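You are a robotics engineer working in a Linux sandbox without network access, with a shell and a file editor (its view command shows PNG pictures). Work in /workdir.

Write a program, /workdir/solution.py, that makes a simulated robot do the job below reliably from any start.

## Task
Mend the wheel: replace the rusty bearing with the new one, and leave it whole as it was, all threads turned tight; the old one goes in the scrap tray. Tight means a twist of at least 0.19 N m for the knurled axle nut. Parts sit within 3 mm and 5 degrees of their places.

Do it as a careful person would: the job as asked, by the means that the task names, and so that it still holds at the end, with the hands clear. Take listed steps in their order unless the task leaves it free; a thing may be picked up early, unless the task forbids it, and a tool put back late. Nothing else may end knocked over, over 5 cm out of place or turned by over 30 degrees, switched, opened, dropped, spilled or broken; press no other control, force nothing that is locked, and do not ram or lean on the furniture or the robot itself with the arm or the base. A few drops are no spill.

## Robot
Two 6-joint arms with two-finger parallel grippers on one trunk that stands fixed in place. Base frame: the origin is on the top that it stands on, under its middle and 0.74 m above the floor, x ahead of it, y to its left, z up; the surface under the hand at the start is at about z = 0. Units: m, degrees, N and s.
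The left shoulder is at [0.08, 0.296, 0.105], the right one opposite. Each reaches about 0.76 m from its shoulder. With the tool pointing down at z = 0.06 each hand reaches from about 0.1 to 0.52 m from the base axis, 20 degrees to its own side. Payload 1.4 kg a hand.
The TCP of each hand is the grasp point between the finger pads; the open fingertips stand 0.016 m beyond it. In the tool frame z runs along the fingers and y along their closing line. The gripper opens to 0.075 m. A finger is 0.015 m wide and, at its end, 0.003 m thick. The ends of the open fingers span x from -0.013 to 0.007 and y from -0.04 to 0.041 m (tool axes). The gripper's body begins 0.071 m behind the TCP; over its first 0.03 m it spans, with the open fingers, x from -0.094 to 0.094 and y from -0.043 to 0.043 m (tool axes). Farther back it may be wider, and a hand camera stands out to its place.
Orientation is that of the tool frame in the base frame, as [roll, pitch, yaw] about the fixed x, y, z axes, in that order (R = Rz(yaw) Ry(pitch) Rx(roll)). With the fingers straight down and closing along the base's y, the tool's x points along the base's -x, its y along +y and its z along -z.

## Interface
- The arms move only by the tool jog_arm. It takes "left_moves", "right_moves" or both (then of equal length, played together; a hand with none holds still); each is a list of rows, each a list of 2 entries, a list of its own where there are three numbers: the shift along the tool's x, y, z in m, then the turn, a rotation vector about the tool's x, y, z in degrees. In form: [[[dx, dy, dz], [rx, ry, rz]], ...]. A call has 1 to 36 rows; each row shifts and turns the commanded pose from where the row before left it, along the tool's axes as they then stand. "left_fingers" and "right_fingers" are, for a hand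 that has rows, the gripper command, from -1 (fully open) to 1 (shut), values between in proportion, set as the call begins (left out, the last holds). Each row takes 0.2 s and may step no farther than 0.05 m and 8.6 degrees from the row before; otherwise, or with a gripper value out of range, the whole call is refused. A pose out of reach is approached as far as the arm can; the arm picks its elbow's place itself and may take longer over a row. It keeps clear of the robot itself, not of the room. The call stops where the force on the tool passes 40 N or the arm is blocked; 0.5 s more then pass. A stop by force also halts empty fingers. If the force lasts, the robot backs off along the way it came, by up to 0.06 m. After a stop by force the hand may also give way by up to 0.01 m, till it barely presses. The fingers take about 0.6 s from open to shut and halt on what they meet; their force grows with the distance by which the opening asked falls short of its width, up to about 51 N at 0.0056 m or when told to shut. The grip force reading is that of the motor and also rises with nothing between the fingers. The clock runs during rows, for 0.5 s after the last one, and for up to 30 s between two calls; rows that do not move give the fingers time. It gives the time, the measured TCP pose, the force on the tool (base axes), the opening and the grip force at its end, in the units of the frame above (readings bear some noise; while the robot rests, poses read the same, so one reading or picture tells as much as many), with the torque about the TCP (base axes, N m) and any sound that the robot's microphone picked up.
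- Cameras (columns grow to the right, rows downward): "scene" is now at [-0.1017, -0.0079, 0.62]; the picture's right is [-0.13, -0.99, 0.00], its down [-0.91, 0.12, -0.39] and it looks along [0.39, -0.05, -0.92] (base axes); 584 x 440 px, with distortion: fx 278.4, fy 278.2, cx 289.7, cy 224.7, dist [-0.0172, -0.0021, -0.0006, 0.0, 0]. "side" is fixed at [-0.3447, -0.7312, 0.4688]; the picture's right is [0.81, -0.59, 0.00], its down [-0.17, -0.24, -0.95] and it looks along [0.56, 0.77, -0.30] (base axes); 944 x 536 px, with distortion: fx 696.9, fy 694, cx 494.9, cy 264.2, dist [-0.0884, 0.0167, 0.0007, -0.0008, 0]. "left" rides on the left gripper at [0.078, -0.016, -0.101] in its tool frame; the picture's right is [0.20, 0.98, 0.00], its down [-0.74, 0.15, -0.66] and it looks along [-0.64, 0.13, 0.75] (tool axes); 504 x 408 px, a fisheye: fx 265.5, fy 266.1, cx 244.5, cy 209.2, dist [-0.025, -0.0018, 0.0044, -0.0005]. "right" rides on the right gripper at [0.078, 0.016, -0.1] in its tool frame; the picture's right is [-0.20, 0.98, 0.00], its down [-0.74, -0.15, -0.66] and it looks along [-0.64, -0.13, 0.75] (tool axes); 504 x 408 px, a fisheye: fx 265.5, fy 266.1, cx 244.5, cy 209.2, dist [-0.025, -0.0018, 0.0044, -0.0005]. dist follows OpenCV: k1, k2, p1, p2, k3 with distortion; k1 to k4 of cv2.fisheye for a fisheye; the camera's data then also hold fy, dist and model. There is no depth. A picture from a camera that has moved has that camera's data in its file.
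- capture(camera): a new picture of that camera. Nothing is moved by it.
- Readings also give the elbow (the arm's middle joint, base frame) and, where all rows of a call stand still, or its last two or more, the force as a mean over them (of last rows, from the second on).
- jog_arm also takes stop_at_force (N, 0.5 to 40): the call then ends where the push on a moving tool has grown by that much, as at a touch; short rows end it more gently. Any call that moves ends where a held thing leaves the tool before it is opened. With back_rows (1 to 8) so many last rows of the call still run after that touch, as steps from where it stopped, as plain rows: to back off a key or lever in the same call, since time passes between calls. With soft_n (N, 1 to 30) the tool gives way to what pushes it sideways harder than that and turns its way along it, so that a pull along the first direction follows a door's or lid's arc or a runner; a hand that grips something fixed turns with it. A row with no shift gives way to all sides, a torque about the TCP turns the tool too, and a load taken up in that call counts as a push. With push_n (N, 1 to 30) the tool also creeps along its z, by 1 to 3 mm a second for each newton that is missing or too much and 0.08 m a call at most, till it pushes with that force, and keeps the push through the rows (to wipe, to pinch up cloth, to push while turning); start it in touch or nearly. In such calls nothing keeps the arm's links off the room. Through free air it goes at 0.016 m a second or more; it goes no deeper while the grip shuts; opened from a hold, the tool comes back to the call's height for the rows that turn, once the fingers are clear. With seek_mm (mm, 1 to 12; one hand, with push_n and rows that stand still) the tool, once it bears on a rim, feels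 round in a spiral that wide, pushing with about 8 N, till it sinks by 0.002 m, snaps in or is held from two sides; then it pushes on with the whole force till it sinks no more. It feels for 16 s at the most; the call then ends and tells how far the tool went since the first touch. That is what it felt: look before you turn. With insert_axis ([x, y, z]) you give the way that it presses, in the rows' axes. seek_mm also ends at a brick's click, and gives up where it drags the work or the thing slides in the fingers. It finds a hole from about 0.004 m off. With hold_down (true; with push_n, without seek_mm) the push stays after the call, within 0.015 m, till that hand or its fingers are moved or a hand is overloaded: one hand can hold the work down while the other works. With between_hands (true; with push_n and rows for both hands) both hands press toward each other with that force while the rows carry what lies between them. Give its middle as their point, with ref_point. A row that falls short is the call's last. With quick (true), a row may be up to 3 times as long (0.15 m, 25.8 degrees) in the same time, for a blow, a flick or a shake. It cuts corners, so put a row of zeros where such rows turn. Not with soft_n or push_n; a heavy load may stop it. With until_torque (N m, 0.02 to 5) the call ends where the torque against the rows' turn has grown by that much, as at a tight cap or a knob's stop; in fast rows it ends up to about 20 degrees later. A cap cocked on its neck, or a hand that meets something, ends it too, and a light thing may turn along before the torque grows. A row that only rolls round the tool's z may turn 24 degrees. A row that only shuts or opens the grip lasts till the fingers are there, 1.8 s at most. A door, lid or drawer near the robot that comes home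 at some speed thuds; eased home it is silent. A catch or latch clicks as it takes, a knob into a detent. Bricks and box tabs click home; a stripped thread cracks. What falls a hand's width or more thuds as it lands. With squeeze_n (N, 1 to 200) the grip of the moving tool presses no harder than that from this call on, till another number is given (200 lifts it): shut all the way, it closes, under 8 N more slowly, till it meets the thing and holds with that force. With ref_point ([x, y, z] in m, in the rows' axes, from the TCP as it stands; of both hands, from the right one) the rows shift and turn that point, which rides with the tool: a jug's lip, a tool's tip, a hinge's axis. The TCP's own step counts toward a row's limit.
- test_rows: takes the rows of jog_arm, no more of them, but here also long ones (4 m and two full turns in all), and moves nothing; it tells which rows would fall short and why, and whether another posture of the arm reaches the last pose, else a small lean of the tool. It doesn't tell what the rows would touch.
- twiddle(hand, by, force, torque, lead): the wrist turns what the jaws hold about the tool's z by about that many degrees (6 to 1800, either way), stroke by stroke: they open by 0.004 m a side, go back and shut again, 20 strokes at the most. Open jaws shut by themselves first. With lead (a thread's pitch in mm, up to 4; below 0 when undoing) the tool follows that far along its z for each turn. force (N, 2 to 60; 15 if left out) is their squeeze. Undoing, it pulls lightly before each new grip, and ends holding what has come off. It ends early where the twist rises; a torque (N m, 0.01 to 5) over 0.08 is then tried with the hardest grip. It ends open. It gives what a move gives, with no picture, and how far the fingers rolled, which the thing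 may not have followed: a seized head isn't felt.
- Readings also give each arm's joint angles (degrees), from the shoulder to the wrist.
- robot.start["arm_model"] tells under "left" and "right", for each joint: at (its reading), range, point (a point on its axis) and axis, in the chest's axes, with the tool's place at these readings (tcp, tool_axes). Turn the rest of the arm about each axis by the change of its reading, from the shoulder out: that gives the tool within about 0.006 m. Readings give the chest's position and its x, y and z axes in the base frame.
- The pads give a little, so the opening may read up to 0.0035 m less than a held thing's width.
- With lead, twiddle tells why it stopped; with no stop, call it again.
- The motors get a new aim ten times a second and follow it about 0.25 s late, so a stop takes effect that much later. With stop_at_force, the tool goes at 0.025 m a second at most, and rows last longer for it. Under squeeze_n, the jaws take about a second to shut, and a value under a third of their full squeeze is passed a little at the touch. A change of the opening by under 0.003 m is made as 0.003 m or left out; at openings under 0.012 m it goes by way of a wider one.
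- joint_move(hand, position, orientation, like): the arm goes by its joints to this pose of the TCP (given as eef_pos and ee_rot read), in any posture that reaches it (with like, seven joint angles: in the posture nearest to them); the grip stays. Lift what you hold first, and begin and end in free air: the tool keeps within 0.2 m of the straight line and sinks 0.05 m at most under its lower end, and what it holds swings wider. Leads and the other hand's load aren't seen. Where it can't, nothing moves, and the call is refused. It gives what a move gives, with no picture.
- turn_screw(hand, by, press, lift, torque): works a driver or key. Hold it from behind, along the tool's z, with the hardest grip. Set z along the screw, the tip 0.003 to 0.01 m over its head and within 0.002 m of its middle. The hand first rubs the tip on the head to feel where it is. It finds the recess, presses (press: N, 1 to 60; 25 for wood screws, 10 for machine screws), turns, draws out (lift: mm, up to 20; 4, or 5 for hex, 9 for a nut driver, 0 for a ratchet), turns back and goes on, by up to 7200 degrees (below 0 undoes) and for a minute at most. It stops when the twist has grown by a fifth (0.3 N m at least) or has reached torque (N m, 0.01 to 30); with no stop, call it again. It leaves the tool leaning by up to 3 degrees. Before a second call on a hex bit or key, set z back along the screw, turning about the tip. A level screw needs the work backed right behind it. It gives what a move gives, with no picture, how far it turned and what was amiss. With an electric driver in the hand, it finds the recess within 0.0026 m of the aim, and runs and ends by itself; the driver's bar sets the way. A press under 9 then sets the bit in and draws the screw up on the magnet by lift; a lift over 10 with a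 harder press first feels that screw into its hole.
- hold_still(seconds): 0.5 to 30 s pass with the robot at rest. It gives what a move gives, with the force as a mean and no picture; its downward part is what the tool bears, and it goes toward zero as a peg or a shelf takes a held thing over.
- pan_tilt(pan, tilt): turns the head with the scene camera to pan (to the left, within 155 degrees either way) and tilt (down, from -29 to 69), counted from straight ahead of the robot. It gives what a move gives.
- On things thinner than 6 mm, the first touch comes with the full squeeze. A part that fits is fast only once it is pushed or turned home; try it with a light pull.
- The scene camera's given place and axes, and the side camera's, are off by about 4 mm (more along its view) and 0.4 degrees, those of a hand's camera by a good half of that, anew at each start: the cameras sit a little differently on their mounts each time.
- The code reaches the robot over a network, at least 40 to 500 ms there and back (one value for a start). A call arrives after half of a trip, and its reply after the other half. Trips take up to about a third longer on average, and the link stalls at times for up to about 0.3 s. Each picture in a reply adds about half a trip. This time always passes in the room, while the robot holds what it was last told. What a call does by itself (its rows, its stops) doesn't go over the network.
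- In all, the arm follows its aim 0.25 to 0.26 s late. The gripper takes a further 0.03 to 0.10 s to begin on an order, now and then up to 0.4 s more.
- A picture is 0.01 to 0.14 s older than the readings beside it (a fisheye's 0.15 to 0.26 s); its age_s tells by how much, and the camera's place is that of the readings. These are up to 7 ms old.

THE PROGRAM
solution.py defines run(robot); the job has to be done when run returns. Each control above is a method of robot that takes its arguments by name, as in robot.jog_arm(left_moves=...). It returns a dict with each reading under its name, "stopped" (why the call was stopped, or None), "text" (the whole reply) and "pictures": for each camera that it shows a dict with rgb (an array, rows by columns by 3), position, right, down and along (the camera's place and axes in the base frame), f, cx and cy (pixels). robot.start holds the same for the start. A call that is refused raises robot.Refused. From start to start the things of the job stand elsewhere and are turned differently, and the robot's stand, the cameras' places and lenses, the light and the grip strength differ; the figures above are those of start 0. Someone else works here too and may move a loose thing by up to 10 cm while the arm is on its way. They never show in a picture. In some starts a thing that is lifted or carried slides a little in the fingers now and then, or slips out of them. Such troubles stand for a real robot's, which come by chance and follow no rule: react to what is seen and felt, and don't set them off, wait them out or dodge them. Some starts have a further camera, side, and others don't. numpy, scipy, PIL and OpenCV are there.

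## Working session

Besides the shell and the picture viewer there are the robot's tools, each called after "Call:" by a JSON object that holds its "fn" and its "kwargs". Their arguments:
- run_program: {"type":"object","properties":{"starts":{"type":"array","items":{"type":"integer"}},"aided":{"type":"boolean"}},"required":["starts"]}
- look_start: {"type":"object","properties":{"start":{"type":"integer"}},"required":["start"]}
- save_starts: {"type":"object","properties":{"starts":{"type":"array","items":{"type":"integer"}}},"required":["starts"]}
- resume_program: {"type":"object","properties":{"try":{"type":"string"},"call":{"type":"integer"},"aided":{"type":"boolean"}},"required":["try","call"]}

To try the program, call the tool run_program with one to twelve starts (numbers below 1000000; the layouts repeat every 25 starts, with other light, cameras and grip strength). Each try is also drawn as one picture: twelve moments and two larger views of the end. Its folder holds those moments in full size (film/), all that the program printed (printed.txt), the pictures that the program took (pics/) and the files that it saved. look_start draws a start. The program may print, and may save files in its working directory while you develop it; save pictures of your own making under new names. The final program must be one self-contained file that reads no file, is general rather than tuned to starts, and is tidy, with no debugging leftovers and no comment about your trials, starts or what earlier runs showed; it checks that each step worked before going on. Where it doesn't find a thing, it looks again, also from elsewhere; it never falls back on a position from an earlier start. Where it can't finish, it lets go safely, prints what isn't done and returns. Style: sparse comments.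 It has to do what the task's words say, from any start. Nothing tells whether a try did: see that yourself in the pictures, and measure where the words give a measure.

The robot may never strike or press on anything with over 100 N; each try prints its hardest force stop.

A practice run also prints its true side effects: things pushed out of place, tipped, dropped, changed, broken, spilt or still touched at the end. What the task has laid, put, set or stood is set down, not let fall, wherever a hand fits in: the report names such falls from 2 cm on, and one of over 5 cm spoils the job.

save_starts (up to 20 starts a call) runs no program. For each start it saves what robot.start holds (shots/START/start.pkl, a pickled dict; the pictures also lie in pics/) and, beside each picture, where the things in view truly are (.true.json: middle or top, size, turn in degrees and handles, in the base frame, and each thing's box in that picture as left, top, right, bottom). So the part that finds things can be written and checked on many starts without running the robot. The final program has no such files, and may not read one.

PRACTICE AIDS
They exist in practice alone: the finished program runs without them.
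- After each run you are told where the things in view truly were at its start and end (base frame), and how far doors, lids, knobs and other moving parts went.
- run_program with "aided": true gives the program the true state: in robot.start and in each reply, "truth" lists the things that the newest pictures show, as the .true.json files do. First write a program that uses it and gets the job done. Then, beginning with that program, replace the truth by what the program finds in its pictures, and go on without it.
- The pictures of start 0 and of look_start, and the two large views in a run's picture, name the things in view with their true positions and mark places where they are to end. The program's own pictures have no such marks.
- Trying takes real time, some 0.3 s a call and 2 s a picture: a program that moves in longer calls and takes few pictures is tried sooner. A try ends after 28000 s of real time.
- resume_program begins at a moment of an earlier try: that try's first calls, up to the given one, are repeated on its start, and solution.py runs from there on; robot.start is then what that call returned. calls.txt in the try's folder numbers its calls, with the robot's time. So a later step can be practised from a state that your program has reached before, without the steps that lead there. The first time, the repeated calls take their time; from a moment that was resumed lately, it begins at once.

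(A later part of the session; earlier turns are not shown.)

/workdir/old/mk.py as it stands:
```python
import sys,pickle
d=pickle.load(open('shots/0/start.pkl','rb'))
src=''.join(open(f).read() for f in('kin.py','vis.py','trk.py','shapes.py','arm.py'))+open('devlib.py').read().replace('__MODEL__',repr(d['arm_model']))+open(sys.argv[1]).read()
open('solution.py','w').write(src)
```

Call:
{"fn": "run_program", "kwargs": {"starts": [227,228,232,238,242,246], "aided": true}}

```text
start 227: the program ran to its end; ended at 1031 s after 538 calls; force stops 0; side effects: none; picture: runs/075_start227/film.png
truly, at the start (base frame, m): bearing middle [0.111, -0.098, 0.008], turned -143.0 degrees; sack truck wheel middle [0.165, 0.05, 0.071], turned -90.0 degrees; bearing middle [0.165, 0.05, 0.1], turned -90.0 degrees; spacer collar middle [0.165, 0.05, 0.113], turned -90.0 degrees; knurled axle nut middle [0.165, 0.05, 0.127], turned -90.0 degrees; hub cap middle [0.165, 0.05, 0.144], turned -90.0 degrees; scrap tray inside top [0.26, -0.22, 0.004], turned -90.0 degrees; scrap tray middle [0.26, -0.22, 0.018], turned -90.0 degrees; leaflet middle [0.466, 0.005, 0.133], turned -87.0 degrees
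truly, at the end (base frame, m): bearing middle [0.111, -0.098, 0.008], turned -143.0 degrees; sack truck wheel middle [0.299, 0.529, 0.028], turned 27.0 degrees; bearing middle [0.303, 0.239, 0.008], turned -38.0 degrees; spacer collar middle [0.127, 0.528, 0.005], turned 85.0 degrees; knurled axle nut middle [0.29, 0.374, 0.008], turned -86.0 degrees; hub cap middle [0.149, 0.615, 0.009], turned -16.0 degrees; rusty bearing middle [0.165, 0.05, 0.042], turned -90.0 degrees; scrap tray inside top [0.26, -0.22, 0.004], turned -90.0 degrees; scrap tray middle [0.26, -0.22, 0.018], turned -90.0 degrees; bolt keep middle [0.315, 0.75, 0.012], turned -86.0 degrees; leaflet middle [0.466, 0.005, 0.133], turned -87.0 degrees; lock cover middle [0.305, 0.89, 0.007], turned -90.0 degrees; door key middle [0.429, 0.835, 0.042], turned -90.0 degrees
truly, parts that move: way bar (green end pushed in: it drives in; red: o slides from -5 (shut) to 5 (open) mm: 5 at the start, 5 to 5 on the way, 5 at the end; electric cross screwdriver shaft turns from 0 (shut) to 360 (open) degrees: -0 at the start, -0 to -0 on the way, -0 at the end
cap: test drop
cap: the left hand camera does not find the cap
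nut: test drop
collar: test drop
collar: the left hand cannot get to the collar
outer bearing: test drop
The wheel is mended.

start 228: the program ran to its end; ended at 918 s after 450 calls; force stops 0; side effects: none; picture: runs/075_start228/film.png
truly, at the start (base frame, m): bearing middle [0.121, -0.193, 0.008], turned 81.0 degrees; sack truck wheel middle [0.165, 0.0, 0.071], turned -90.0 degrees; bearing middle [0.165, 0.0, 0.1], turned -90.0 degrees; spacer collar middle [0.165, 0.0, 0.113], turned -90.0 degrees; knurled axle nut middle [0.165, 0.0, 0.127], turned -90.0 degrees; hub cap middle [0.165, 0.0, 0.144], turned -90.0 degrees; scrap tray inside top [0.26, -0.27, 0.004], turned -90.0 degrees; scrap tray middle [0.26, -0.27, 0.018], turned -90.0 degrees; leaflet middle [0.413, 0.108, 0.133], turned -85.0 degrees; deadbolt middle [0.665, -0.06, 0.01], turned -11.0 degrees; bolt keep middle [0.315, 0.7, 0.012], turned -86.0 degrees
truly, at the end (base frame, m): bearing middle [0.121, -0.193, 0.008], turned 81.0 degrees; sack truck wheel middle [0.272, 0.456, 0.028], turned 19.0 degrees; bearing middle [0.259, 0.185, 0.008], turned -44.0 degrees; spacer collar middle [0.248, 0.112, 0.005], turned -67.0 degrees; knurled axle nut middle [0.288, 0.249, 0.008], turned 36.0 degrees; hub cap middle [0.203, -0.154, 0.015], turned -89.0 degrees; rusty bearing middle [0.165, 0.0, 0.042], turned -90.0 degrees; scrap tray inside top [0.26, -0.27, 0.004], turned -90.0 degrees; scrap tray middle [0.26, -0.27, 0.018], turned -90.0 degrees; bolt keep middle [0.315, 0.7, 0.012], turned -86.0 degrees; door key middle [0.429, 0.785, 0.042], turned -90.0 degrees; lock cover middle [0.305, 0.84, 0.007], turned -90.0 degrees; leaflet middle [0.415,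 0.107, 0.133], turned -86.0 degrees
truly, parts that move: way bar (green end pushed in: it drives in; red: o slides from -5 (shut) to 5 (open) mm: 5 at the start, 5 to 5 on the way, 5 at the end; electric cross screwdriver shaft turns from 0 (shut) to 360 (open) degrees: -0 at the start, -0 to -0 on the way, -0 at the end
 cap down
cap: there is no room to set the cap down
cap: there is no room to set the cap down
cap: there is no room to set the cap down
cap: there is no room to set the cap down
cap: there is no room to set the cap down
cap: there is no room to set the cap down
the cap could not be put in its place
Not done: laying the cap ready, laying the nut ready, laying the collar ready, laying the outer bear

start 232: the program ran to its end; ended at 678 s after 453 calls; force stops 0; side effects: none; picture: runs/075_start232/film.png
truly, at the start (base frame, m): bearing middle [0.09, -0.031, 0.008], turned -79.0 degrees; sack truck wheel middle [0.165, 0.1, 0.071], turned -90.0 degrees; bearing middle [0.165, 0.1, 0.1], turned -90.0 degrees; spacer collar middle [0.165, 0.1, 0.113], turned -90.0 degrees; knurled axle nut middle [0.165, 0.1, 0.127], turned -90.0 degrees; hub cap middle [0.165, 0.1, 0.144], turned -90.0 degrees; scrap tray inside top [0.26, -0.17, 0.004], turned -90.0 degrees; scrap tray middle [0.26, -0.17, 0.018], turned -90.0 degrees; leaflet middle [0.453, 0.123, 0.133], turned -83.0 degrees
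truly, at the end (base frame, m): bearing middle [0.09, -0.031, 0.008], turned -79.0 degrees; sack truck wheel middle [0.296, 0.523, 0.028], turned 14.0 degrees; bearing middle [0.188, 0.63, 0.008], turned 41.0 degrees; spacer collar middle [0.279, 0.38, 0.005], turned -10.0 degrees; knurled axle nut middle [0.139, 0.51, 0.008], turned -19.0 degrees; hub cap middle [0.335, 0.353, 0.009], turned -65.0 degrees; rusty bearing middle [0.165, 0.1, 0.042], turned -90.0 degrees; scrap tray inside top [0.26, -0.17, 0.004], turned -90.0 degrees; bolt keep middle [0.315, 0.8, 0.012], turned -86.0 degrees; scrap tray middle [0.26, -0.17, 0.018], turned -90.0 degrees; lock cover middle [0.305, 0.94, 0.007], turned -90.0 degrees; way bar (green end pushed in: it drives in; red: o middle [0.514, 0.863, 0.108], slid to 0.005 (shut -0.005, open 0.005); pin block middle [0.425, 0.941, 0.012], turned -90.0 degrees; electric cross screwdriver middle [0.519, 0.863, 0.159], turned -90.0 degrees; tool block middle [0.52, 0.905, 0.035], turned -90.0 degrees
truly, parts that move: way bar (green end pushed in: it drives in; red: o slides from -5 (shut) to 5 (open) mm: 5 at the start, 5 to 5 on the way, 5 at the end; electric cross screwdriver shaft turns from 0 (shut) to 360 (open) degrees: -0 at the start, -0 to -0 on the way, -0 at the end
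cap: test drop
nut: the nut is stuck on the axle
nut: test drop
nut: the nut slipped out
collar: test drop
outer bearing: test drop
cap: the left hand cannot get to the cap
cap: the right hand camera does not find the cap
The wheel is mended.

start 238: the program ran to its end; ended at 602 s after 392 calls; force stops 0; side effects: none; picture: runs/075_start238/film.png
truly, at the start (base frame, m): bearing middle [0.028, -0.146, 0.008], turned -109.0 degrees; sack truck wheel middle [0.165, -0.05, 0.071], turned -90.0 degrees; bearing middle [0.165, -0.05, 0.1], turned -90.0 degrees; spacer collar middle [0.165, -0.05, 0.113], turned -90.0 degrees; knurled axle nut middle [0.165, -0.05, 0.127], turned -90.0 degrees; hub cap middle [0.165, -0.05, 0.144], turned -90.0 degrees; scrap tray inside top [0.26, -0.32, 0.004], turned -90.0 degrees; scrap tray middle [0.26, -0.32, 0.018], turned -90.0 degrees; leaflet middle [0.437, 0.033, 0.133], turned -109.0 degrees; deadbolt middle [0.665, -0.11, 0.01], turned -11.0 degrees; bolt keep middle [0.315, 0.65, 0.012], turned -86.0 degrees; way bar (green end pushed in: it drives in; red: o middle [0.514, 0.713, 0.108], slid to 0.005 (shut -0.005, open 0.005); electric cross screwdriver middle [0.519, 0.713, 0.159], turned -90.0 degrees; electric cross screwdriver shaft middle [0.52, 0.713, 0.055], turned to -0.0 degrees (shut 0.0, open 360.0); door key middle [0.429, 0.735, 0.042], turned -90.0 degrees
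truly, at the end (base frame, m): bearing middle [0.028, -0.146, 0.008], turned -109.0 degrees; sack truck wheel middle [0.304, 0.468, 0.028], turned 20.0 degrees; bearing middle [0.167, 0.606, 0.008], turned 80.0 degrees; spacer collar middle [0.312, 0.329, 0.005], turned -9.0 degrees; knurled axle nut middle [0.328, 0.15, 0.008], turned -42.0 degrees; hub cap middle [0.156, 0.511, 0.009], turned 41.0 degrees; rusty bearing middle [0.165, -0.05, 0.042], turned -90.0 degrees; scrap tray inside top [0.26, -0.32, 0.004], turned -90.0 degrees; bolt keep middle [0.315, 0.65, 0.012], turned -86.0 degrees; scrap tray middle [0.26, -0.32, 0.018], turned -90.0 degrees; lock cover middle [0.305, 0.79, 0.007], turned -90.0 degrees; door key middle [0.429, 0.735, 0.042], turned -90.0 degrees; square spindle middle [0.425, 0.78, 0.033], turned -90.0 degrees; pin block middle [0.425, 0.791, 0.012], turned -90.0 degrees; way bar (green end pushed in: it drives in; red: o middle [0.514, 0.713, 0.108], slid to 0.005 (shut -0.005, open 0.005); electric cross screwdriver shaft middle [0.52, 0.713, 0.055], turned to -0.0 degrees (shut 0.0, open 360.0)
truly, parts that move: way bar (green end pushed in: it drives in; red: o slides from -5 (shut) to 5 (open) mm: 5 at the start, 5 to 5 on the way, 5 at the end; electric cross screwdriver shaft turns from 0 (shut) to 360 (open) degrees: -0 at the start, -0 to -0 on the way, -0 at the end
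cap: test drop
nut: test drop
collar: test drop
outer bearing: test drop
The wheel is mended.

start 242: the program ran to its end; ended at 751 s after 508 calls; force stops 0; side effects: none; picture: runs/075_start242/film.png
truly, at the start (base frame, m): bearing middle [-0.003, -0.113, 0.008], turned -132.0 degrees; sack truck wheel middle [0.165, -0.05, 0.071], turned -90.0 degrees; bearing middle [0.165, -0.05, 0.1], turned -90.0 degrees; spacer collar middle [0.165, -0.05, 0.113], turned -90.0 degrees; knurled axle nut middle [0.165, -0.05, 0.127], turned -90.0 degrees; hub cap middle [0.165, -0.05, 0.144], turned -90.0 degrees; scrap tray inside top [0.26, -0.32, 0.004], turned -90.0 degrees; scrap tray middle [0.26, -0.32, 0.018], turned -90.0 degrees; leaflet middle [0.447, -0.079, 0.133], turned -85.0 degrees; bolt keep middle [0.315, 0.65, 0.012], turned -86.0 degrees; way bar (green end pushed in: it drives in; red: o middle [0.514, 0.713, 0.108], slid to 0.005 (shut -0.005, open 0.005); electric cross screwdriver middle [0.519, 0.713, 0.159], turned -90.0 degrees; deadbolt middle [0.665, -0.11, 0.01], turned -11.0 degrees; electric cross screwdriver shaft middle [0.52, 0.713, 0.055], turned to -0.0 degrees (shut 0.0, open 360.0); door key middle [0.429, 0.735, 0.042], turned -90.0 degrees
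truly, at the end (base frame, m): bearing middle [-0.003, -0.113, 0.008], turned -132.0 degrees; sack truck wheel middle [0.269, 0.426, 0.028], turned 17.0 degrees; bearing middle [0.342, 0.184, 0.008], turned -38.0 degrees; spacer collar middle [0.339, 0.297, 0.005], turned -13.0 degrees; knurled axle nut middle [0.241, 0.179, 0.008], turned -35.0 degrees; hub cap middle [0.184, 0.657, 0.009], turned 64.0 degrees; rusty bearing middle [0.165, -0.05, 0.042], turned -90.0 degrees; scrap tray inside top [0.26, -0.32, 0.004], turned -90.0 degrees; scrap tray middle [0.26, -0.32, 0.018], turned -90.0 degrees; bolt keep middle [0.315, 0.65, 0.012], turned -86.0 degrees; leaflet middle [0.447, -0.079, 0.133], turned -85.0 degrees; door key middle [0.429, 0.735, 0.042], turned -90.0 degrees; lock cover middle [0.305, 0.79, 0.007], turned -90.0 degrees; electric cross screwdriver middle [0.519, 0.713, 0.159], turned -90.0 degrees; way bar (green end pushed in: it drives in; red: o middle [0.514, 0.713, 0.108], slid to 0.005 (shut -0.005, open 0.005); square spindle middle [0.425, 0.78, 0.033], turned -90.0 degrees
truly, parts that move: way bar (green end pushed in: it drives in; red: o slides from -5 (shut) to 5 (open) mm: 5 at the start, 5 to 5 on the way, 5 at the end; electric cross screwdriver shaft turns from 0 (shut) to 360 (open) degrees: -0 at the start, -0 to -0 on the way, -0 at the end
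cap: test drop
nut: test drop
collar: test drop
outer bearing: test drop
cap: the left hand camera does not find the cap
cap: the right hand camera does not find the cap
cap: the left hand cannot get to the cap
cap: the right hand camera does not find the cap
the cap could not be put in its place
Not done: laying the cap ready, laying the nut ready, laying the collar ready, laying the outer bear

start 246: the program ran to its end; ended at 759 s after 421 calls; force stops 0; side effects: none; picture: runs/075_start246/film.png
truly, at the start (base frame, m): bearing middle [0.182, -0.126, 0.008], turned 97.0 degrees; sack truck wheel middle [0.165, 0.0, 0.071], turned -90.0 degrees; bearing middle [0.165, 0.0, 0.1], turned -90.0 degrees; spacer collar middle [0.165, 0.0, 0.113], turned -90.0 degrees; knurled axle nut middle [0.165, 0.0, 0.127], turned -90.0 degrees; hub cap middle [0.165, 0.0, 0.144], turned -90.0 degrees; scrap tray inside top [0.26, -0.27, 0.004], turned -90.0 degrees; scrap tray middle [0.26, -0.27, 0.018], turned -90.0 degrees; leaflet middle [0.446, 0.089, 0.133], turned -87.0 degrees; deadbolt middle [0.665, -0.06, 0.01], turned -11.0 degrees; bolt keep middle [0.315, 0.7, 0.012], turned -86.0 degrees
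truly, at the end (base frame, m): bearing middle [0.182, -0.126, 0.008], turned 97.0 degrees; sack truck wheel middle [0.259, 0.541, 0.028], turned 33.0 degrees; bearing middle [0.151, 0.496, 0.008], turned -84.0 degrees; spacer collar middle [0.227, 0.231, 0.005], turned -45.0 degrees; knurled axle nut middle [0.175, 0.603, 0.008], turned 31.0 degrees; hub cap middle [0.274, 0.388, 0.009], turned 4.0 degrees; rusty bearing middle [0.165, 0.0, 0.042], turned -90.0 degrees; scrap tray inside top [0.26, -0.27, 0.004], turned -90.0 degrees; scrap tray middle [0.26, -0.27, 0.018], turned -90.0 degrees; bolt keep middle [0.315, 0.7, 0.012], turned -86.0 degrees; lock cover middle [0.305, 0.84, 0.007], turned -90.0 degrees; door key middle [0.429, 0.785, 0.042], turned -90.0 degrees; square spindle middle [0.425, 0.83, 0.033], turned -90.0 degrees; leaflet middle [0.446, 0.089, 0.133], turned -87.0 degrees
truly, parts that move: electric cross screwdriver shaft turns from 0 (shut) to 360 (open) degrees: -0 at the start, -0 to -0 on the way, -0 at the end; way bar (green end pushed in: it drives in; red: o slides from -5 (shut) to 5 (open) mm: 5 at the start, 5 to 5 on the way, 5 at the end
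cap: test drop
nut: the nut slipped out
collar: test drop
outer bearing: test drop
The wheel is mended.
```

```bash
cd /workdir; ls; wc -l src/*; cat mk.py; ls runs | tail -20
```

```text
a.txt
arm.py
b.txt
devlib.py
dv.py
ed.py
exp_18.py
exp_18b.py
exp_18c.py
exp_18d.py
exp_drift.py
exp_keep.py
exp_map.py
exp_nut.py
exp_plan.py
fing.py
fing2.py
kin.py
lst.py
m.png
m2.png
mk.py
mkexp.py
mkmap.py
mkonly.sh
mont.py
obs.pkl
off.py
old
pics
reach.py
rp.py
runs
shapes.py
shots
sm.sh
solution.py
src
start0
t_18.py
t_all.py
t_bad.py
t_bias.py
t_case.py
t_case2.py
t_dish.py
t_ex.py
t_floor.py
t_fr.py
t_fr2.py
t_keep.py
t_keep2.py
t_keep3.py
t_keep4.py
t_lie.py
t_lies2.py
t_lies3.py
t_own.py
t_park.py
t_pics.py
t_pole.py
t_px.py
t_rust.py
t_rust2.py
t_rust3.py
t_shape.py
t_survey.py
t_truck.py
t_truck2.py
t_wheel.py
top.py
trk.py
vis.py
z1.py
  114 src/a_geo.py
  146 src/b_parts.py
  232 src/c_see.py
  311 src/d_arm.py
  906 src/e_job.py
  137 src/z_dev.py
 1846 total
"""mk.py final | dev [stop=N] [resume=runs/X/ckNN.pkl]"""
import sys,pickle,glob,base64
src=''.join(open(f).read() for f in sorted(glob.glob('src/[a-y]_*.py')))
if sys.argv[1]=='final':
    src=''.join(l for l in src.splitlines(True) if '#DEV' not in l)
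else:
    o=dict(a.split('=') for a in sys.argv[2:]); res=None
    if 'resume' in o:
        b=open(o['resume'],'rb').read(); res=base64.b64encode(b).decode(); print('call',pickle.loads(b)['calls'])
    src+=open('src/z_dev.py').read().replace('__MODEL__',repr(pickle.load(open('shots/0/start.pkl','rb'))['arm_model'])).replace('__RESUME__',repr(res)).replace('__STOP__',o.get('stop','None')).replace('__ONLY__',o.get('only','0')).replace('__LOST__',repr(o.get('lost'))).replace('__UNDO__','['+o.get('undo','')+']')
open('solution.py','w').write(src); compile(src,'solution.py','exec'); print(len(src.splitlines()),'lines')
073_start217
073_start219
073_start220
073_start222
073_start223
073_start224
074_start226
074_start229
074_start231
074_start233
074_start234
074_start236
074_start237
074_start241
075_start227
075_start228
075_start232
075_start238
075_start242
075_start246
```

```bash
cd /workdir; cat src/a_geo.py src/b_parts.py
```

```text
"""Mends the sack truck wheel: strips the axle, swaps the rusty bearing and builds the stack up again."""
from contextlib import suppress
from itertools import permutations, product

import cv2
import numpy as np
from scipy.spatial.transform import Rotation

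UP = np.array([0.0, 0.0, 1.0])
LEVEL = np.array([1.0, 1.0, 0.0])
norm = np.linalg.norm


class Trouble(Exception):
    pass


class Slipped(Trouble):
    pass


class Beyond(Trouble):
    """This hand cannot find or reach the part; the other one may."""


# Geometry

def unit(v):
    return v / norm(v, axis=-1, keepdims=True)


def ramp(x, lo, hi):
    return np.clip((x - lo) / (hi - lo), 0, 1)


def rotv(v):
    return Rotation.from_rotvec(v).as_matrix()


def logr(R):
    return Rotation.from_matrix(R).as_rotvec()


def toward(heading):
    return np.array([np.cos(np.radians(heading)), np.sin(np.radians(heading)), 0.0])


def heading_of(v):
    return np.degrees(np.arctan2(v[1], v[0]))


def frame(axis):
    x = unit(np.cross([0.0, 1.0, 0.0], axis) if abs(axis[1]) < 0.9 else np.cross(axis, UP))
    return np.column_stack([x, np.cross(axis, x), axis])


def circle(middle, axis, radius, count=12):
    return middle + radius * np.array([toward(360 * i / count) for i in range(count)]) @ frame(axis).T


def tool(yaw, tilt):
    """Fingers down, the camera facing the heading yaw; tilt swings the fingers toward that heading."""
    return Rotation.from_euler('ZY', [yaw, 180 - tilt], degrees=True).as_matrix()


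class Chain:
    def __init__(self, model, chest):
        self.used = [i for i, a in enumerate(model['axis']) if norm(a) > 0.5]
        self.at = np.radians(model['at'])[self.used]
        self.low, self.high = np.radians(model['range'])[self.used].T
        self.points = np.array(model['point'])[self.used] + chest
        self.axes = unit(np.array(model['axis'])[self.used])
        self.skews = [np.cross(np.eye(3), a) for a in self.axes]
        self.tcp = np.array(model['tcp']) + chest
        self.R = Rotation.from_matrix(np.array(model['tool_axes']).T).as_matrix()

    def links(self, q):
        """The tool's pose, and a point and the axis of each joint."""
        R, t, points, axes = np.eye(3), np.zeros(3), [], []
        for p, a, K, d in zip(self.points, self.axes, self.skews, q - self.at):
            points.append(R @ p + t)
            axes.append(R @ a)
            S = np.eye(3) + np.sin(d) * K + (1 - np.cos(d)) * K @ K
            t = t + R @ (p - S @ p)
            R = R @ S
        return R @ self.tcp + t, R @ self.R, np.array(points), np.array(axes)

    def forward(self, q):
        p, R, points, axes = self.links(q)
        return p, R, np.vstack([np.cross(axes, p - points).T, axes.T])

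    def guess(self, p, R):
        d = p - 0.15 * R[:, 2] - 0.044 * R[:, 0] - self.points[0]
        heading = np.arctan2(d[1], d[0])
        twist = (np.arctan2(-R[0, 1], R[1, 1]) - heading + np.pi) % (2 * np.pi) - np.pi
        return np.r_[heading * np.sign(self.axes[0, 2]), np.radians([10, 105, 55, 90]), twist * np.sign(self.axes[5, 2])]

    def inverse(self, p, R, q):
        """Joint angles near q for a pose, whatever the joints' ranges; None if it is beyond the arm."""
        weight = np.array([1, 1, 1, 0.2, 0.2, 0.2])
        for _ in range(30):
            here, axes, J = self.forward(q)
            e = np.r_[p - here, logr(R @ axes.T)] * weight
            if norm(e) < 1e-5:
                return q
            J = J * weight[:, None]
            dq = np.linalg.solve(J.T @ J + 1e-4 * np.eye(6), J.T @ e)
            q = q + dq * min(1, 0.4 / np.abs(dq).max())
        return None

    def slack(self, q):
        return -np.inf if q is None else np.degrees(np.minimum(q - self.low, self.high - q).min())


# The parts

RED, DARK, STEEL, BLUE, GOLD, GREEN, RUST, NONE, OUTSIDE, MIRROR = range(10)


class Shape:
    """A turned part; its outline is given as (radius, height, material of the face that follows) in mm."""

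    def __init__(self, *outline):
        points = np.array(outline, float)
        self.a = points[:, :2] / 1000
        self.b = np.roll(self.a, -1, axis=0)
        self.material = points[:, 2].astype(int)
        self.radius, self.height = self.a.max(0)

    def cast(self, o, d):
        (r0, z0), (r1, z1) = self.a.T, self.b.T
        flat = z1 == z0
        k = (r1 - r0) / np.where(flat, 1, z1 - z0)
        dz = np.where(np.abs(d[:, 2:]) < 1e-9, 1e-9, d[:, 2:])
        dd, od, oo = (d[:, :2] ** 2).sum(1, keepdims=True), d[:, :2] @ o[:2, None], o[:2] @ o[:2]
        m = r0 + k * (o[2] - z0)
        A, B, C = dd - (k * dz) ** 2, od - m * k * dz, oo - m * m
        with np.errstate(invalid='ignore', divide='ignore'):
            root = np.sqrt(B * B - A * C)
            best = np.full(A.shape, np.inf)
            for t in ((-B - root) / A, (-B + root) / A):
                z = o[2] + t * dz
                best = np.where(~flat & (t > 0) & ((z - z0) * (z - z1) <= 0), np.minimum(best, t), best)
            t = (z0 - o[2]) / dz
            r = np.sqrt(oo + 2 * t * od + t * t * dd)
            best = np.where(flat & (t > 0) & ((r - r0) * (r - r1) <= 0), t, best)
        return best.min(1), self.material[best.argmin(1)]

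    def contour(self, eye, spacing):
        """Points and tangents of its circles and of its flanks' outlines as seen from eye."""
        P, T = [], []
        for (r0, z0), (r1, z1) in zip(self.a, self.b):
            if r0 > 0:
                a = np.linspace(0, 2 * np.pi, int(np.clip(2 * np.pi * r0 / spacing, 16, 120)), endpoint=False)
                P.append(np.c_[r0 * np.cos(a), r0 * np.sin(a), np.full(len(a), z0)])
                T.append(np.c_[-np.sin(a), np.cos(a), 0 * a])
            if abs(z1 - z0) > 0.002 and r0 > 0:
                c = (r0 + (r1 - r0) / (z1 - z0) * (eye[2] - z0)) / (norm(eye[:2]) + 1e-9)
                for side in (-1, 1) if abs(c) < 1 else ():
                    a = np.arctan2(eye[1], eye[0]) + side * np.arccos(c)
                    p0, p1 = (np.array([r * np.cos(a), r * np.sin(a), z]) for r, z in ((r0, z0), (r1, z1)))
                    n = int(abs(z1 - z0) / spacing) + 1
                    P.append(p0 + np.outer(np.arange(n) + 0.5, p1 - p0) / n)
                    T.append(np.tile(unit(p1 - p0), (n, 1)))
        return np.vstack(P), np.vstack(T)


class Body:
    """Shapes on one axis, each with the height of its foot."""

    def __init__(self, shapes, foot, axis=UP):
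        self.shapes, self.foot, self.axis = shapes, np.array(foot, float), np.array(axis, float)
        self.middle = max((z + 0.75 * s.height for s, z in shapes if s is not AXLE), default=0.0)
        self.spread = np.zeros((5, 5))

    def at(self, z):
        return self.foot + z * self.axis

    @property
    def centre(self):
        return self.at(self.middle)

    @property
    def lean(self):
        return np.degrees(np.arccos(np.clip(self.axis[2], -1, 1)))

    def carried(self, p, R):
        return Body(self.shapes, p + R @ self.foot, R @ self.axis)

    def within(self, p, R):
        return self.carried(-R.T @ p, R.T)

    def distance(self, P):
        z = (P - self.foot) @ self.axis
        r = norm(P - self.foot - np.outer(z, self.axis), axis=1)
        outlines = [np.float32(shape.a + [0, foot]) for shape, foot in self.shapes]
        return -np.max([[cv2.pointPolygonTest(outline, point, True) for point in zip(r, z)] for outline in outlines], axis=0)

    def cast(self, eye, d):
        """Depth and material along each ray. A polished flank mirrors the table, unless it is tipped toward the ceiling."""
        F = frame(self.axis)
        t, m = map(np.array, zip(*(s.cast((eye - self.at(z)) @ F, d @ F) for s, z in self.shapes)))
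        m[m == MIRROR] = STEEL if abs(self.axis[2]) < 0.7 else NONE
        return t.min(0), m[t.argmin(0), np.arange(len(d))]

    def contour(self, eye, spacing):
        F = frame(self.axis)
        found = [(*s.contour((eye - self.at(z)) @ F, spacing), z) for s, z in self.shapes]
        return np.vstack([P @ F.T + self.at(z) for P, _, z in found]), np.vstack([T @ F.T for _, T, _ in found])


class Part:
    """seat: height of its foot on the axle; the pads take it at the height grip, where it is so wide."""

    def __init__(self, name, shape, seat, grip, width, weight=0.0, play=0.013):
        self.name, self.shape, self.seat, self.grip, self.width, self.weight = name, shape, seat, grip, width, weight
        self.opening, self.small = min(width + 2 * play, 0.075), shape.radius < 0.03

    def body(self, foot, axis=UP):
        return Body([(self.shape, 0.0)], foot, axis)

    def lying(self, place, axis):
        """The part with that axis, lying where the pads would take it if it stood on place."""
        half = self.shape.height / 2
        return self.body(place + self.grip * UP - (half + (self.grip - half) * axis[2]) * axis, axis)

    def place_of(self, body):
        return body.foot - self.lying(0 * UP, body.axis).foot


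def ring(bore, radius, height, material):
    return Shape(*((r, z, material) for r, z in (
        (bore + 1, 0), (bore, 1), (bore, height - 1), (bore + 1, height),
        (radius - 1, height), (radius, height - 1), (radius, 1), (radius - 1, 0))))


AXLE = Shape((0, 143, STEEL), (5, 143, NONE), (5, 128, STEEL), (8, 128, NONE), (8, 119, NONE), (10, 117, NONE),
             (10, 34, NONE), (0, 34, NONE))
STAND = Shape((0, 34, GREEN), (18, 34, GREEN), (18, 8, GREEN), (48, 8, GREEN), (48, 0, GREEN), (0, 0, GREEN))
BEARING = Shape((10.5, 1, NONE), (10.5, 15, NONE), (11.2, 16, STEEL), (13, 16, BLUE), (18, 16, STEEL), (20.2, 16, MIRROR),
                (21, 15, MIRROR), (21, 1, MIRROR), (20.2, 0, STEEL), (18, 0, BLUE), (13, 0, STEEL), (11.2, 0, NONE))
BEARING_ON_EDGE = ring(0, 12, 16, STEEL)
RUSTY = Part('rusty bearing', ring(10.5, 21, 16, RUST), 0.034, 0.0085, 0.041)
SPARE = Part('new bearing', BEARING, 0.034, 0.009, 0.041, play=0.01)
WHEEL = Part('wheel', Shape(
    (21.5, 49, RED), (21.5, 56, RED), (27, 56, RED), (27, 31, RED), (55, 31, RED), (55, 46, RED), (61, 46, DARK),
    (72, 47, DARK), (78.5, 41, DARK), (80, 28, DARK), (78.5, 15, DARK), (72, 9, DARK), (61, 10, RED), (55, 10, RED),
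    (55, 25, RED), (27, 25, RED), (27, 0, RED), (21.5, 0, RED), (21.5, 7, RED), (14, 7, RED), (14, 49, RED)),
    0.043, 0.043, 0.053, weight=5.2)
OUTER = Part('outer bearing', BEARING, 0.092, 0.0155, 0.041)
COLLAR = Part('collar', ring(10.4, 15.8, 10, DARK), 0.108, 0.009, 0.031)
NUT = Part('nut', Shape((8.7, 0, GOLD), (8.7, 16, GOLD), (19.1, 16, GOLD), (19.8, 15.3, GOLD), (19.8, 4, GOLD), (16, 4, GOLD),
                        (16, 0, GOLD)), 0.119, 0.011, 0.039)
CAP = Part('cap', Shape((0, 18, RED), (11.8, 18, RED), (14.8, 15, RED), (14.8, 0, RED), (5, 0, RED), (5, 10, RED), (0, 10, RED)),
           0.135, 0.0115, 0.029)
PITCH = 0.0015
TRAY_HALF, TRAY_RIM, TRAY_FLOOR = np.array([0.07, 0.05]), 0.036, 0.004
LEAFLET_HALF, LEAFLET_DEPTH, LEAFLET_TOP, LEAFLET_SLOPE = 0.21, 0.2, 0.265, np.radians(63)
```

```bash
cd /workdir; cat src/c_see.py
```

```text
# Seeing

WOOD = np.array([0.16, -0.2])


def tint(rgb):
    return np.log((rgb[..., ::2] + 6) / (rgb[..., 1:2] + 6))


def balance(colour, true_tint):
    u, v = np.exp(np.clip(true_tint - tint(colour), -0.25, 0.25))
    return np.array([u, 1, v], np.float32)


def materials(rgb):
    """How much each colour is like each material."""
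    (u, v), top = np.moveaxis(tint(rgb), -1, 0), rgb.max(-1)
    grey = ramp(u - v, 0.33, 0.15) * ramp(np.abs(u), 0.3, 0.15) * ramp(v - u, 0.45, 0.2)
    red = ramp(u + np.minimum(v, 0), 0.15, 0.45)
    brown = 1.3 * u + 0.3 * v - 0.15 * np.log((top + 6) / 60)
    return np.stack([
        red,
        np.maximum(ramp(top, 130, 70) * grey, ramp(top, 42, 26) * (1 - red)),
        ramp(top, 60, 120) * grey,
        ramp(v - u, 0.1, 0.45),
        ramp(v, -0.4, -0.7) * ramp(u + v, 0.1, -0.2),
        ramp(u, -0.14, -0.3) * ramp(v, 0.2, 0.05),
        2 * ramp(brown, 0.05, 0.4) * ramp(u + v, -0.4, -0.22) * ramp(u, 0.0, 0.08) * ramp(u, 0.7, 0.5),
        0 * u], -1)


class View:
    def __init__(self, pic, gain=1.0):
        self.rgb = cv2.GaussianBlur(np.asarray(pic['rgb'], np.float32) * gain, (0, 0), 0.6)
        self.eye = np.array(pic['position'], float)
        self.R = Rotation.from_matrix(np.column_stack([pic['right'], pic['down'], pic['along']])).as_matrix()
        self.f = np.array([pic['f'], pic.get('fy', pic['f'])])
        self.c = np.array([pic['cx'], pic['cy']])
        self.k = np.r_[pic.get('dist', []), np.zeros(5)][:5]
        self.fisheye = pic.get('model') == 'fisheye'
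        self.hidden = np.zeros(self.rgb.shape[:2], np.uint8)

    def carry(self, p, R):
        self.eye, self.R = p + R @ self.eye, R @ self.R

    def distort(self, x):
        k, r2 = self.k, np.minimum((x ** 2).sum(-1, keepdims=True), 3.0)
        if self.fisheye:
            return x * (1 + r2 * (k[0] + r2 * (k[1] + r2 * (k[2] + r2 * k[3]))))
        p = k[[3, 2]]
        return x * (1 + r2 * (k[0] + r2 * (k[1] + r2 * k[4])) + 2 * (x @ p)[..., None]) + r2 * p

    def project(self, P):
        X = (P - self.eye) @ self.R
        if self.fisheye:
            r = norm(X[..., :2], axis=-1, keepdims=True) + 1e-12
            x = X[..., :2] / r * np.minimum(np.arctan2(r, X[..., 2:]), 1.6)
        else:
            x = X[..., :2] / np.maximum(X[..., 2:], 1e-3)
        return self.distort(x) * self.f + self.c

    def pixel(self, p):
        return norm(p - self.eye) / self.f[0]

    def rays(self, uv):
        x = y = (uv - self.c) / self.f
        for _ in range(6):
            x = x + y - self.distort(x)
        t = norm(x, axis=-1, keepdims=True) + 1e-12
        d = np.concatenate([x * np.sin(t) / t, np.cos(t)] if self.fisheye else [x, 1 + 0 * t], -1)
        return unit(d) @ self.R.T

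    def sample(self, uv, image=None):
        u, v = np.moveaxis(uv.astype(np.float32), -1, 0)
        return cv2.remap(self.rgb if image is None else image, u, v, cv2.INTER_LINEAR, borderMode=cv2.BORDER_REPLICATE)

    def usable(self, uv):
        h, w = self.hidden.shape
        ok = (uv > 3).all(-1) & (uv < [w - 4, h - 4]).all(-1)
        if self.fisheye:
            ok &= norm((uv - self.c) / self.f, axis=-1) < 0.95
        ij = np.rint(uv * ok[..., None]).astype(int)
        return ok & (self.hidden[ij[..., 1], ij[..., 0]] == 0)

    def hide(self, P):
        hull = cv2.convexHull(np.rint(self.project(P)).astype(np.int32))
        cv2.fillConvexPoly(self.hidden, hull, 1)
        cv2.polylines(self.hidden, [hull], True, 1, 5)


def level_grid(half, step):
    a = step * np.arange(-int(half / step), int(half / step) + 1)
    return np.stack(np.meshgrid(a, a, [0.0], indexing='ij'), -1)[:, :, 0]


class Plan:
    """A picture redrawn from above, on the level of the point centre."""

    def __init__(self, view, centre, half, step):
        self.points, self.step = centre + level_grid(half, step), step
        uv = view.project(self.points)
        self.rgb, self.seen = view.sample(uv), view.usable(uv).astype(np.float32)
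        self.like = materials(self.rgb)

    def mean(self, values, mask):
        total, count = (cv2.filter2D(np.float32(x), -1, np.float32(mask), borderType=cv2.BORDER_CONSTANT)
                        for x in (values * self.seen, self.seen))
        return total / np.maximum(count, 0.6 * mask.sum())

    def match(self, labels):
        """How well a pattern of materials fits around each point."""
        kinds = np.unique(labels[labels < NONE])
        return np.mean([self.mean(self.like[..., m], labels == m) - self.mean(self.like[..., m], (labels != m) & (labels < OUTSIDE))
                        for m in kinds], axis=0)

    def rounds(self, shape, count=4):
        """The likeliest places of an upright shape, with their scores."""
        grid = level_grid(shape.radius + 0.012, self.step)
        t, labels = shape.cast(10 * UP, unit(grid.reshape(-1, 3) - 10 * UP))
        labels = np.where(np.isfinite(t), labels, NONE).reshape(grid.shape[:2])
        score, found = self.match(np.where(norm(grid, axis=-1) > shape.radius + 0.012, OUTSIDE, labels)), []
        for _ in range(count):
            place = self.points.reshape(-1, 3)[score.argmax()]
            found.append((score.max(), place * LEVEL))
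            score = np.where(norm(self.points - place, axis=-1) < 1.5 * shape.radius, -1, score)
        return found

    def oblong(self, material, half, band, yaws):
        """The best place and yaw of a rectangle; band is the other-coloured margin behind, ahead and at the sides."""
        grid, best = level_grid(norm(half) + 1.5 * max(band), self.step), (-1, None, None)
        for yaw in yaws:
            x, y = grid @ toward(yaw), np.abs(grid @ toward(yaw + 90))
            around = (x > -half[0] - band[0]) & (x < half[0] + band[1]) & (y < half[1] + band[2])
            score = self.match(np.where((np.abs(x) < half[0]) & (y < half[1]), material, np.where(around, NONE, OUTSIDE)))
            if score.max() > best[0]:
                best = score.max(), self.points.reshape(-1, 3)[score.argmax()] * LEVEL, yaw
        return best


def cast(view, bodies, uv):
    d = view.rays(uv)
    t, m = np.full(len(d), np.inf), np.full(len(d), NONE)
    for body in bodies:
        tb, mb = body.cast(view.eye, d)
        m, t = np.where(tb < t, mb, m), np.minimum(t, tb)
    return t, m


def borders(view, body, others, creases):
    """The body's visible borders: points, normals in the picture and the materials on both sides.
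    Creases are the edges that have the same material on both sides."""
    P, T = body.contour(view.eye, 3 * view.pixel(body.centre))
    uv = view.project(P)
    n = unit(view.project(P + 1e-4 * T) - uv + 1e-12)[:, ::-1] * [1, -1]
    P, uv, n = (x[view.usable(uv)] for x in (P, uv, n))
    bodies = [body, *others]
    (ta, a), (tb, b) = (cast(view, bodies, uv + s * n) for s in (-0.15, 0.15))
    depth = norm(P - view.eye, axis=1) - np.minimum(ta, tb)
    keep = np.where(a != b, depth < 0.004, creases & (depth < 0.001))
    P, uv, n, a, b = (x[keep] for x in (P, uv, n, a, b))
    keep = (cast(view, bodies, uv - 2 * n)[1] == a) & (cast(view, bodies, uv + 2 * n)[1] == b)
    return [x[keep] for x in (P, n, a, b)]


def find_steps(view, uv, n, a, b, reach):
    """The offset along each normal to the best step from material a to b, and how clear that is."""
    t = np.arange(-reach - 3, reach + 3.25, 0.5)
    colour = view.sample(uv[:, None] + t[:, None] * n[:, None])
    like, row = materials(colour), np.arange(len(uv))
    side = like[row, :, a] - like[row, :, b]
    k = np.arange(6, len(t) - 6)
    step, shading = (sum(x[:, k - s] - x[:, k + s] for s in (2, 3, 4)) for x in (side, np.log(colour.max(-1) + 10)))
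    step = step / np.where((a == NONE) | (b == NONE), 3, 4.5)[:, None]
    step[a == b] = (0.7 * np.abs(shading) * np.maximum(like[row, :, a][:, k], (a == NONE)[:, None]))[a == b].clip(0, 0.7)
    root = np.sqrt(colour + 4)
    change = norm(root[:, 2:] - root[:, :-2], axis=2)
    best = (np.maximum(step, 0) * np.sqrt(change[:, k - 1]) * (1 - 0.5 * (t[k] / reach) ** 2)).argmax(1)
    profile = colour[row[:, None], k[best, None] + np.arange(-4, 5)]
    jump = profile[:, -1] - profile[:, 0]
    slope = np.maximum((np.diff(profile, axis=1) * jump[:, None]).sum(2), 0) ** 2 + 1e-9
    offset = t[k[best]] + slope @ (np.arange(-3.5, 4) * 0.5) / slope.sum(1)
    return offset, ramp(step[row, best], 0.1, 0.5) * ramp(norm(jump, axis=1), 6, 20)


def track(view, body, others=(), reaches=(12, 6, 3, 2, 2), loose=0.01, lean=4.0, creases=False):
    """Fits the body's place and axis to the picture; returns the share of its borders that were found."""
    centre0, axis0 = body.centre, body.axis
    F = frame(axis0)[:, :2]
    prior = 1 / np.r_[[loose] * 3, [np.radians(lean)] * 2] ** 2
    TRACKS.append(trace(view, body, others, reaches, loose, lean))  #DEV
    for reach in reaches:
        P, n, a, b = borders(view, body, others, creases)
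        if len(P) < 12:
            return 0.0
        uv = view.project(P)
        offset, clear = find_steps(view, uv, n, a, b, reach)
        moves = [*np.eye(3)] + [np.cross(w, P - body.centre) for w in F.T]
        J = np.column_stack([((view.project(P + 1e-5 * m) - uv) * n).sum(1) / 1e-5 for m in moves])
        drift = np.r_[body.centre - centre0, np.cross(axis0, body.axis) @ F]
        x = np.zeros(5)
        for scale in np.geomspace(reach, max(0.4, reach / 8), 8):
            w = clear / (1 + ((offset - J @ x) / scale) ** 2) ** 2 / max(1, scale) ** 2 * min(1, 100 / len(P))
            information = J.T @ (J * w[:, None]) + np.diag(prior)
            x = np.linalg.solve(information, J.T @ (w * offset) - prior * drift)
        centre = body.centre + x[:3]
        body.axis = unit(rotv(F @ x[3:]) @ body.axis)
        body.foot = centre - body.middle * body.axis
    T = np.eye(5)
    T[3:, 3:] = np.cross(F.T, body.axis).T[:2]
    body.spread = T @ np.linalg.inv(information) @ T.T
    view.last = (P, uv, n, a, b, offset, clear, offset - J @ x)  #DEV
    whole = creases * 2.5 * body.shapes[0][0].radius / view.pixel(body.centre)
    return float(clear @ (np.abs(offset - J @ x) < 1.0)) / max(len(P), whole)


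def leaning(lean, heading):
    return np.cos(np.radians(lean)) * UP + np.sin(np.radians(lean)) * toward(heading)


def tumble(view, part, middle, axes, others, **options):
    """The different fits of the part around that point, beginning from each of the axes, as (quality, body)."""
    fits, height = [], part.shape.height
    for axis in axes:
        seen = part.body(middle - height / 2 * axis, axis)
        quality = track(view, seen, others, creases=part.small, **options)
        if part not in (NUT, CAP) and seen.axis[2] < 0:
            seen = part.body(seen.at(height), -seen.axis)
        if not any(better >= quality and other.axis @ seen.axis > 0.98 for better, other in fits):
            fits.append((quality, seen))
    return fits
```

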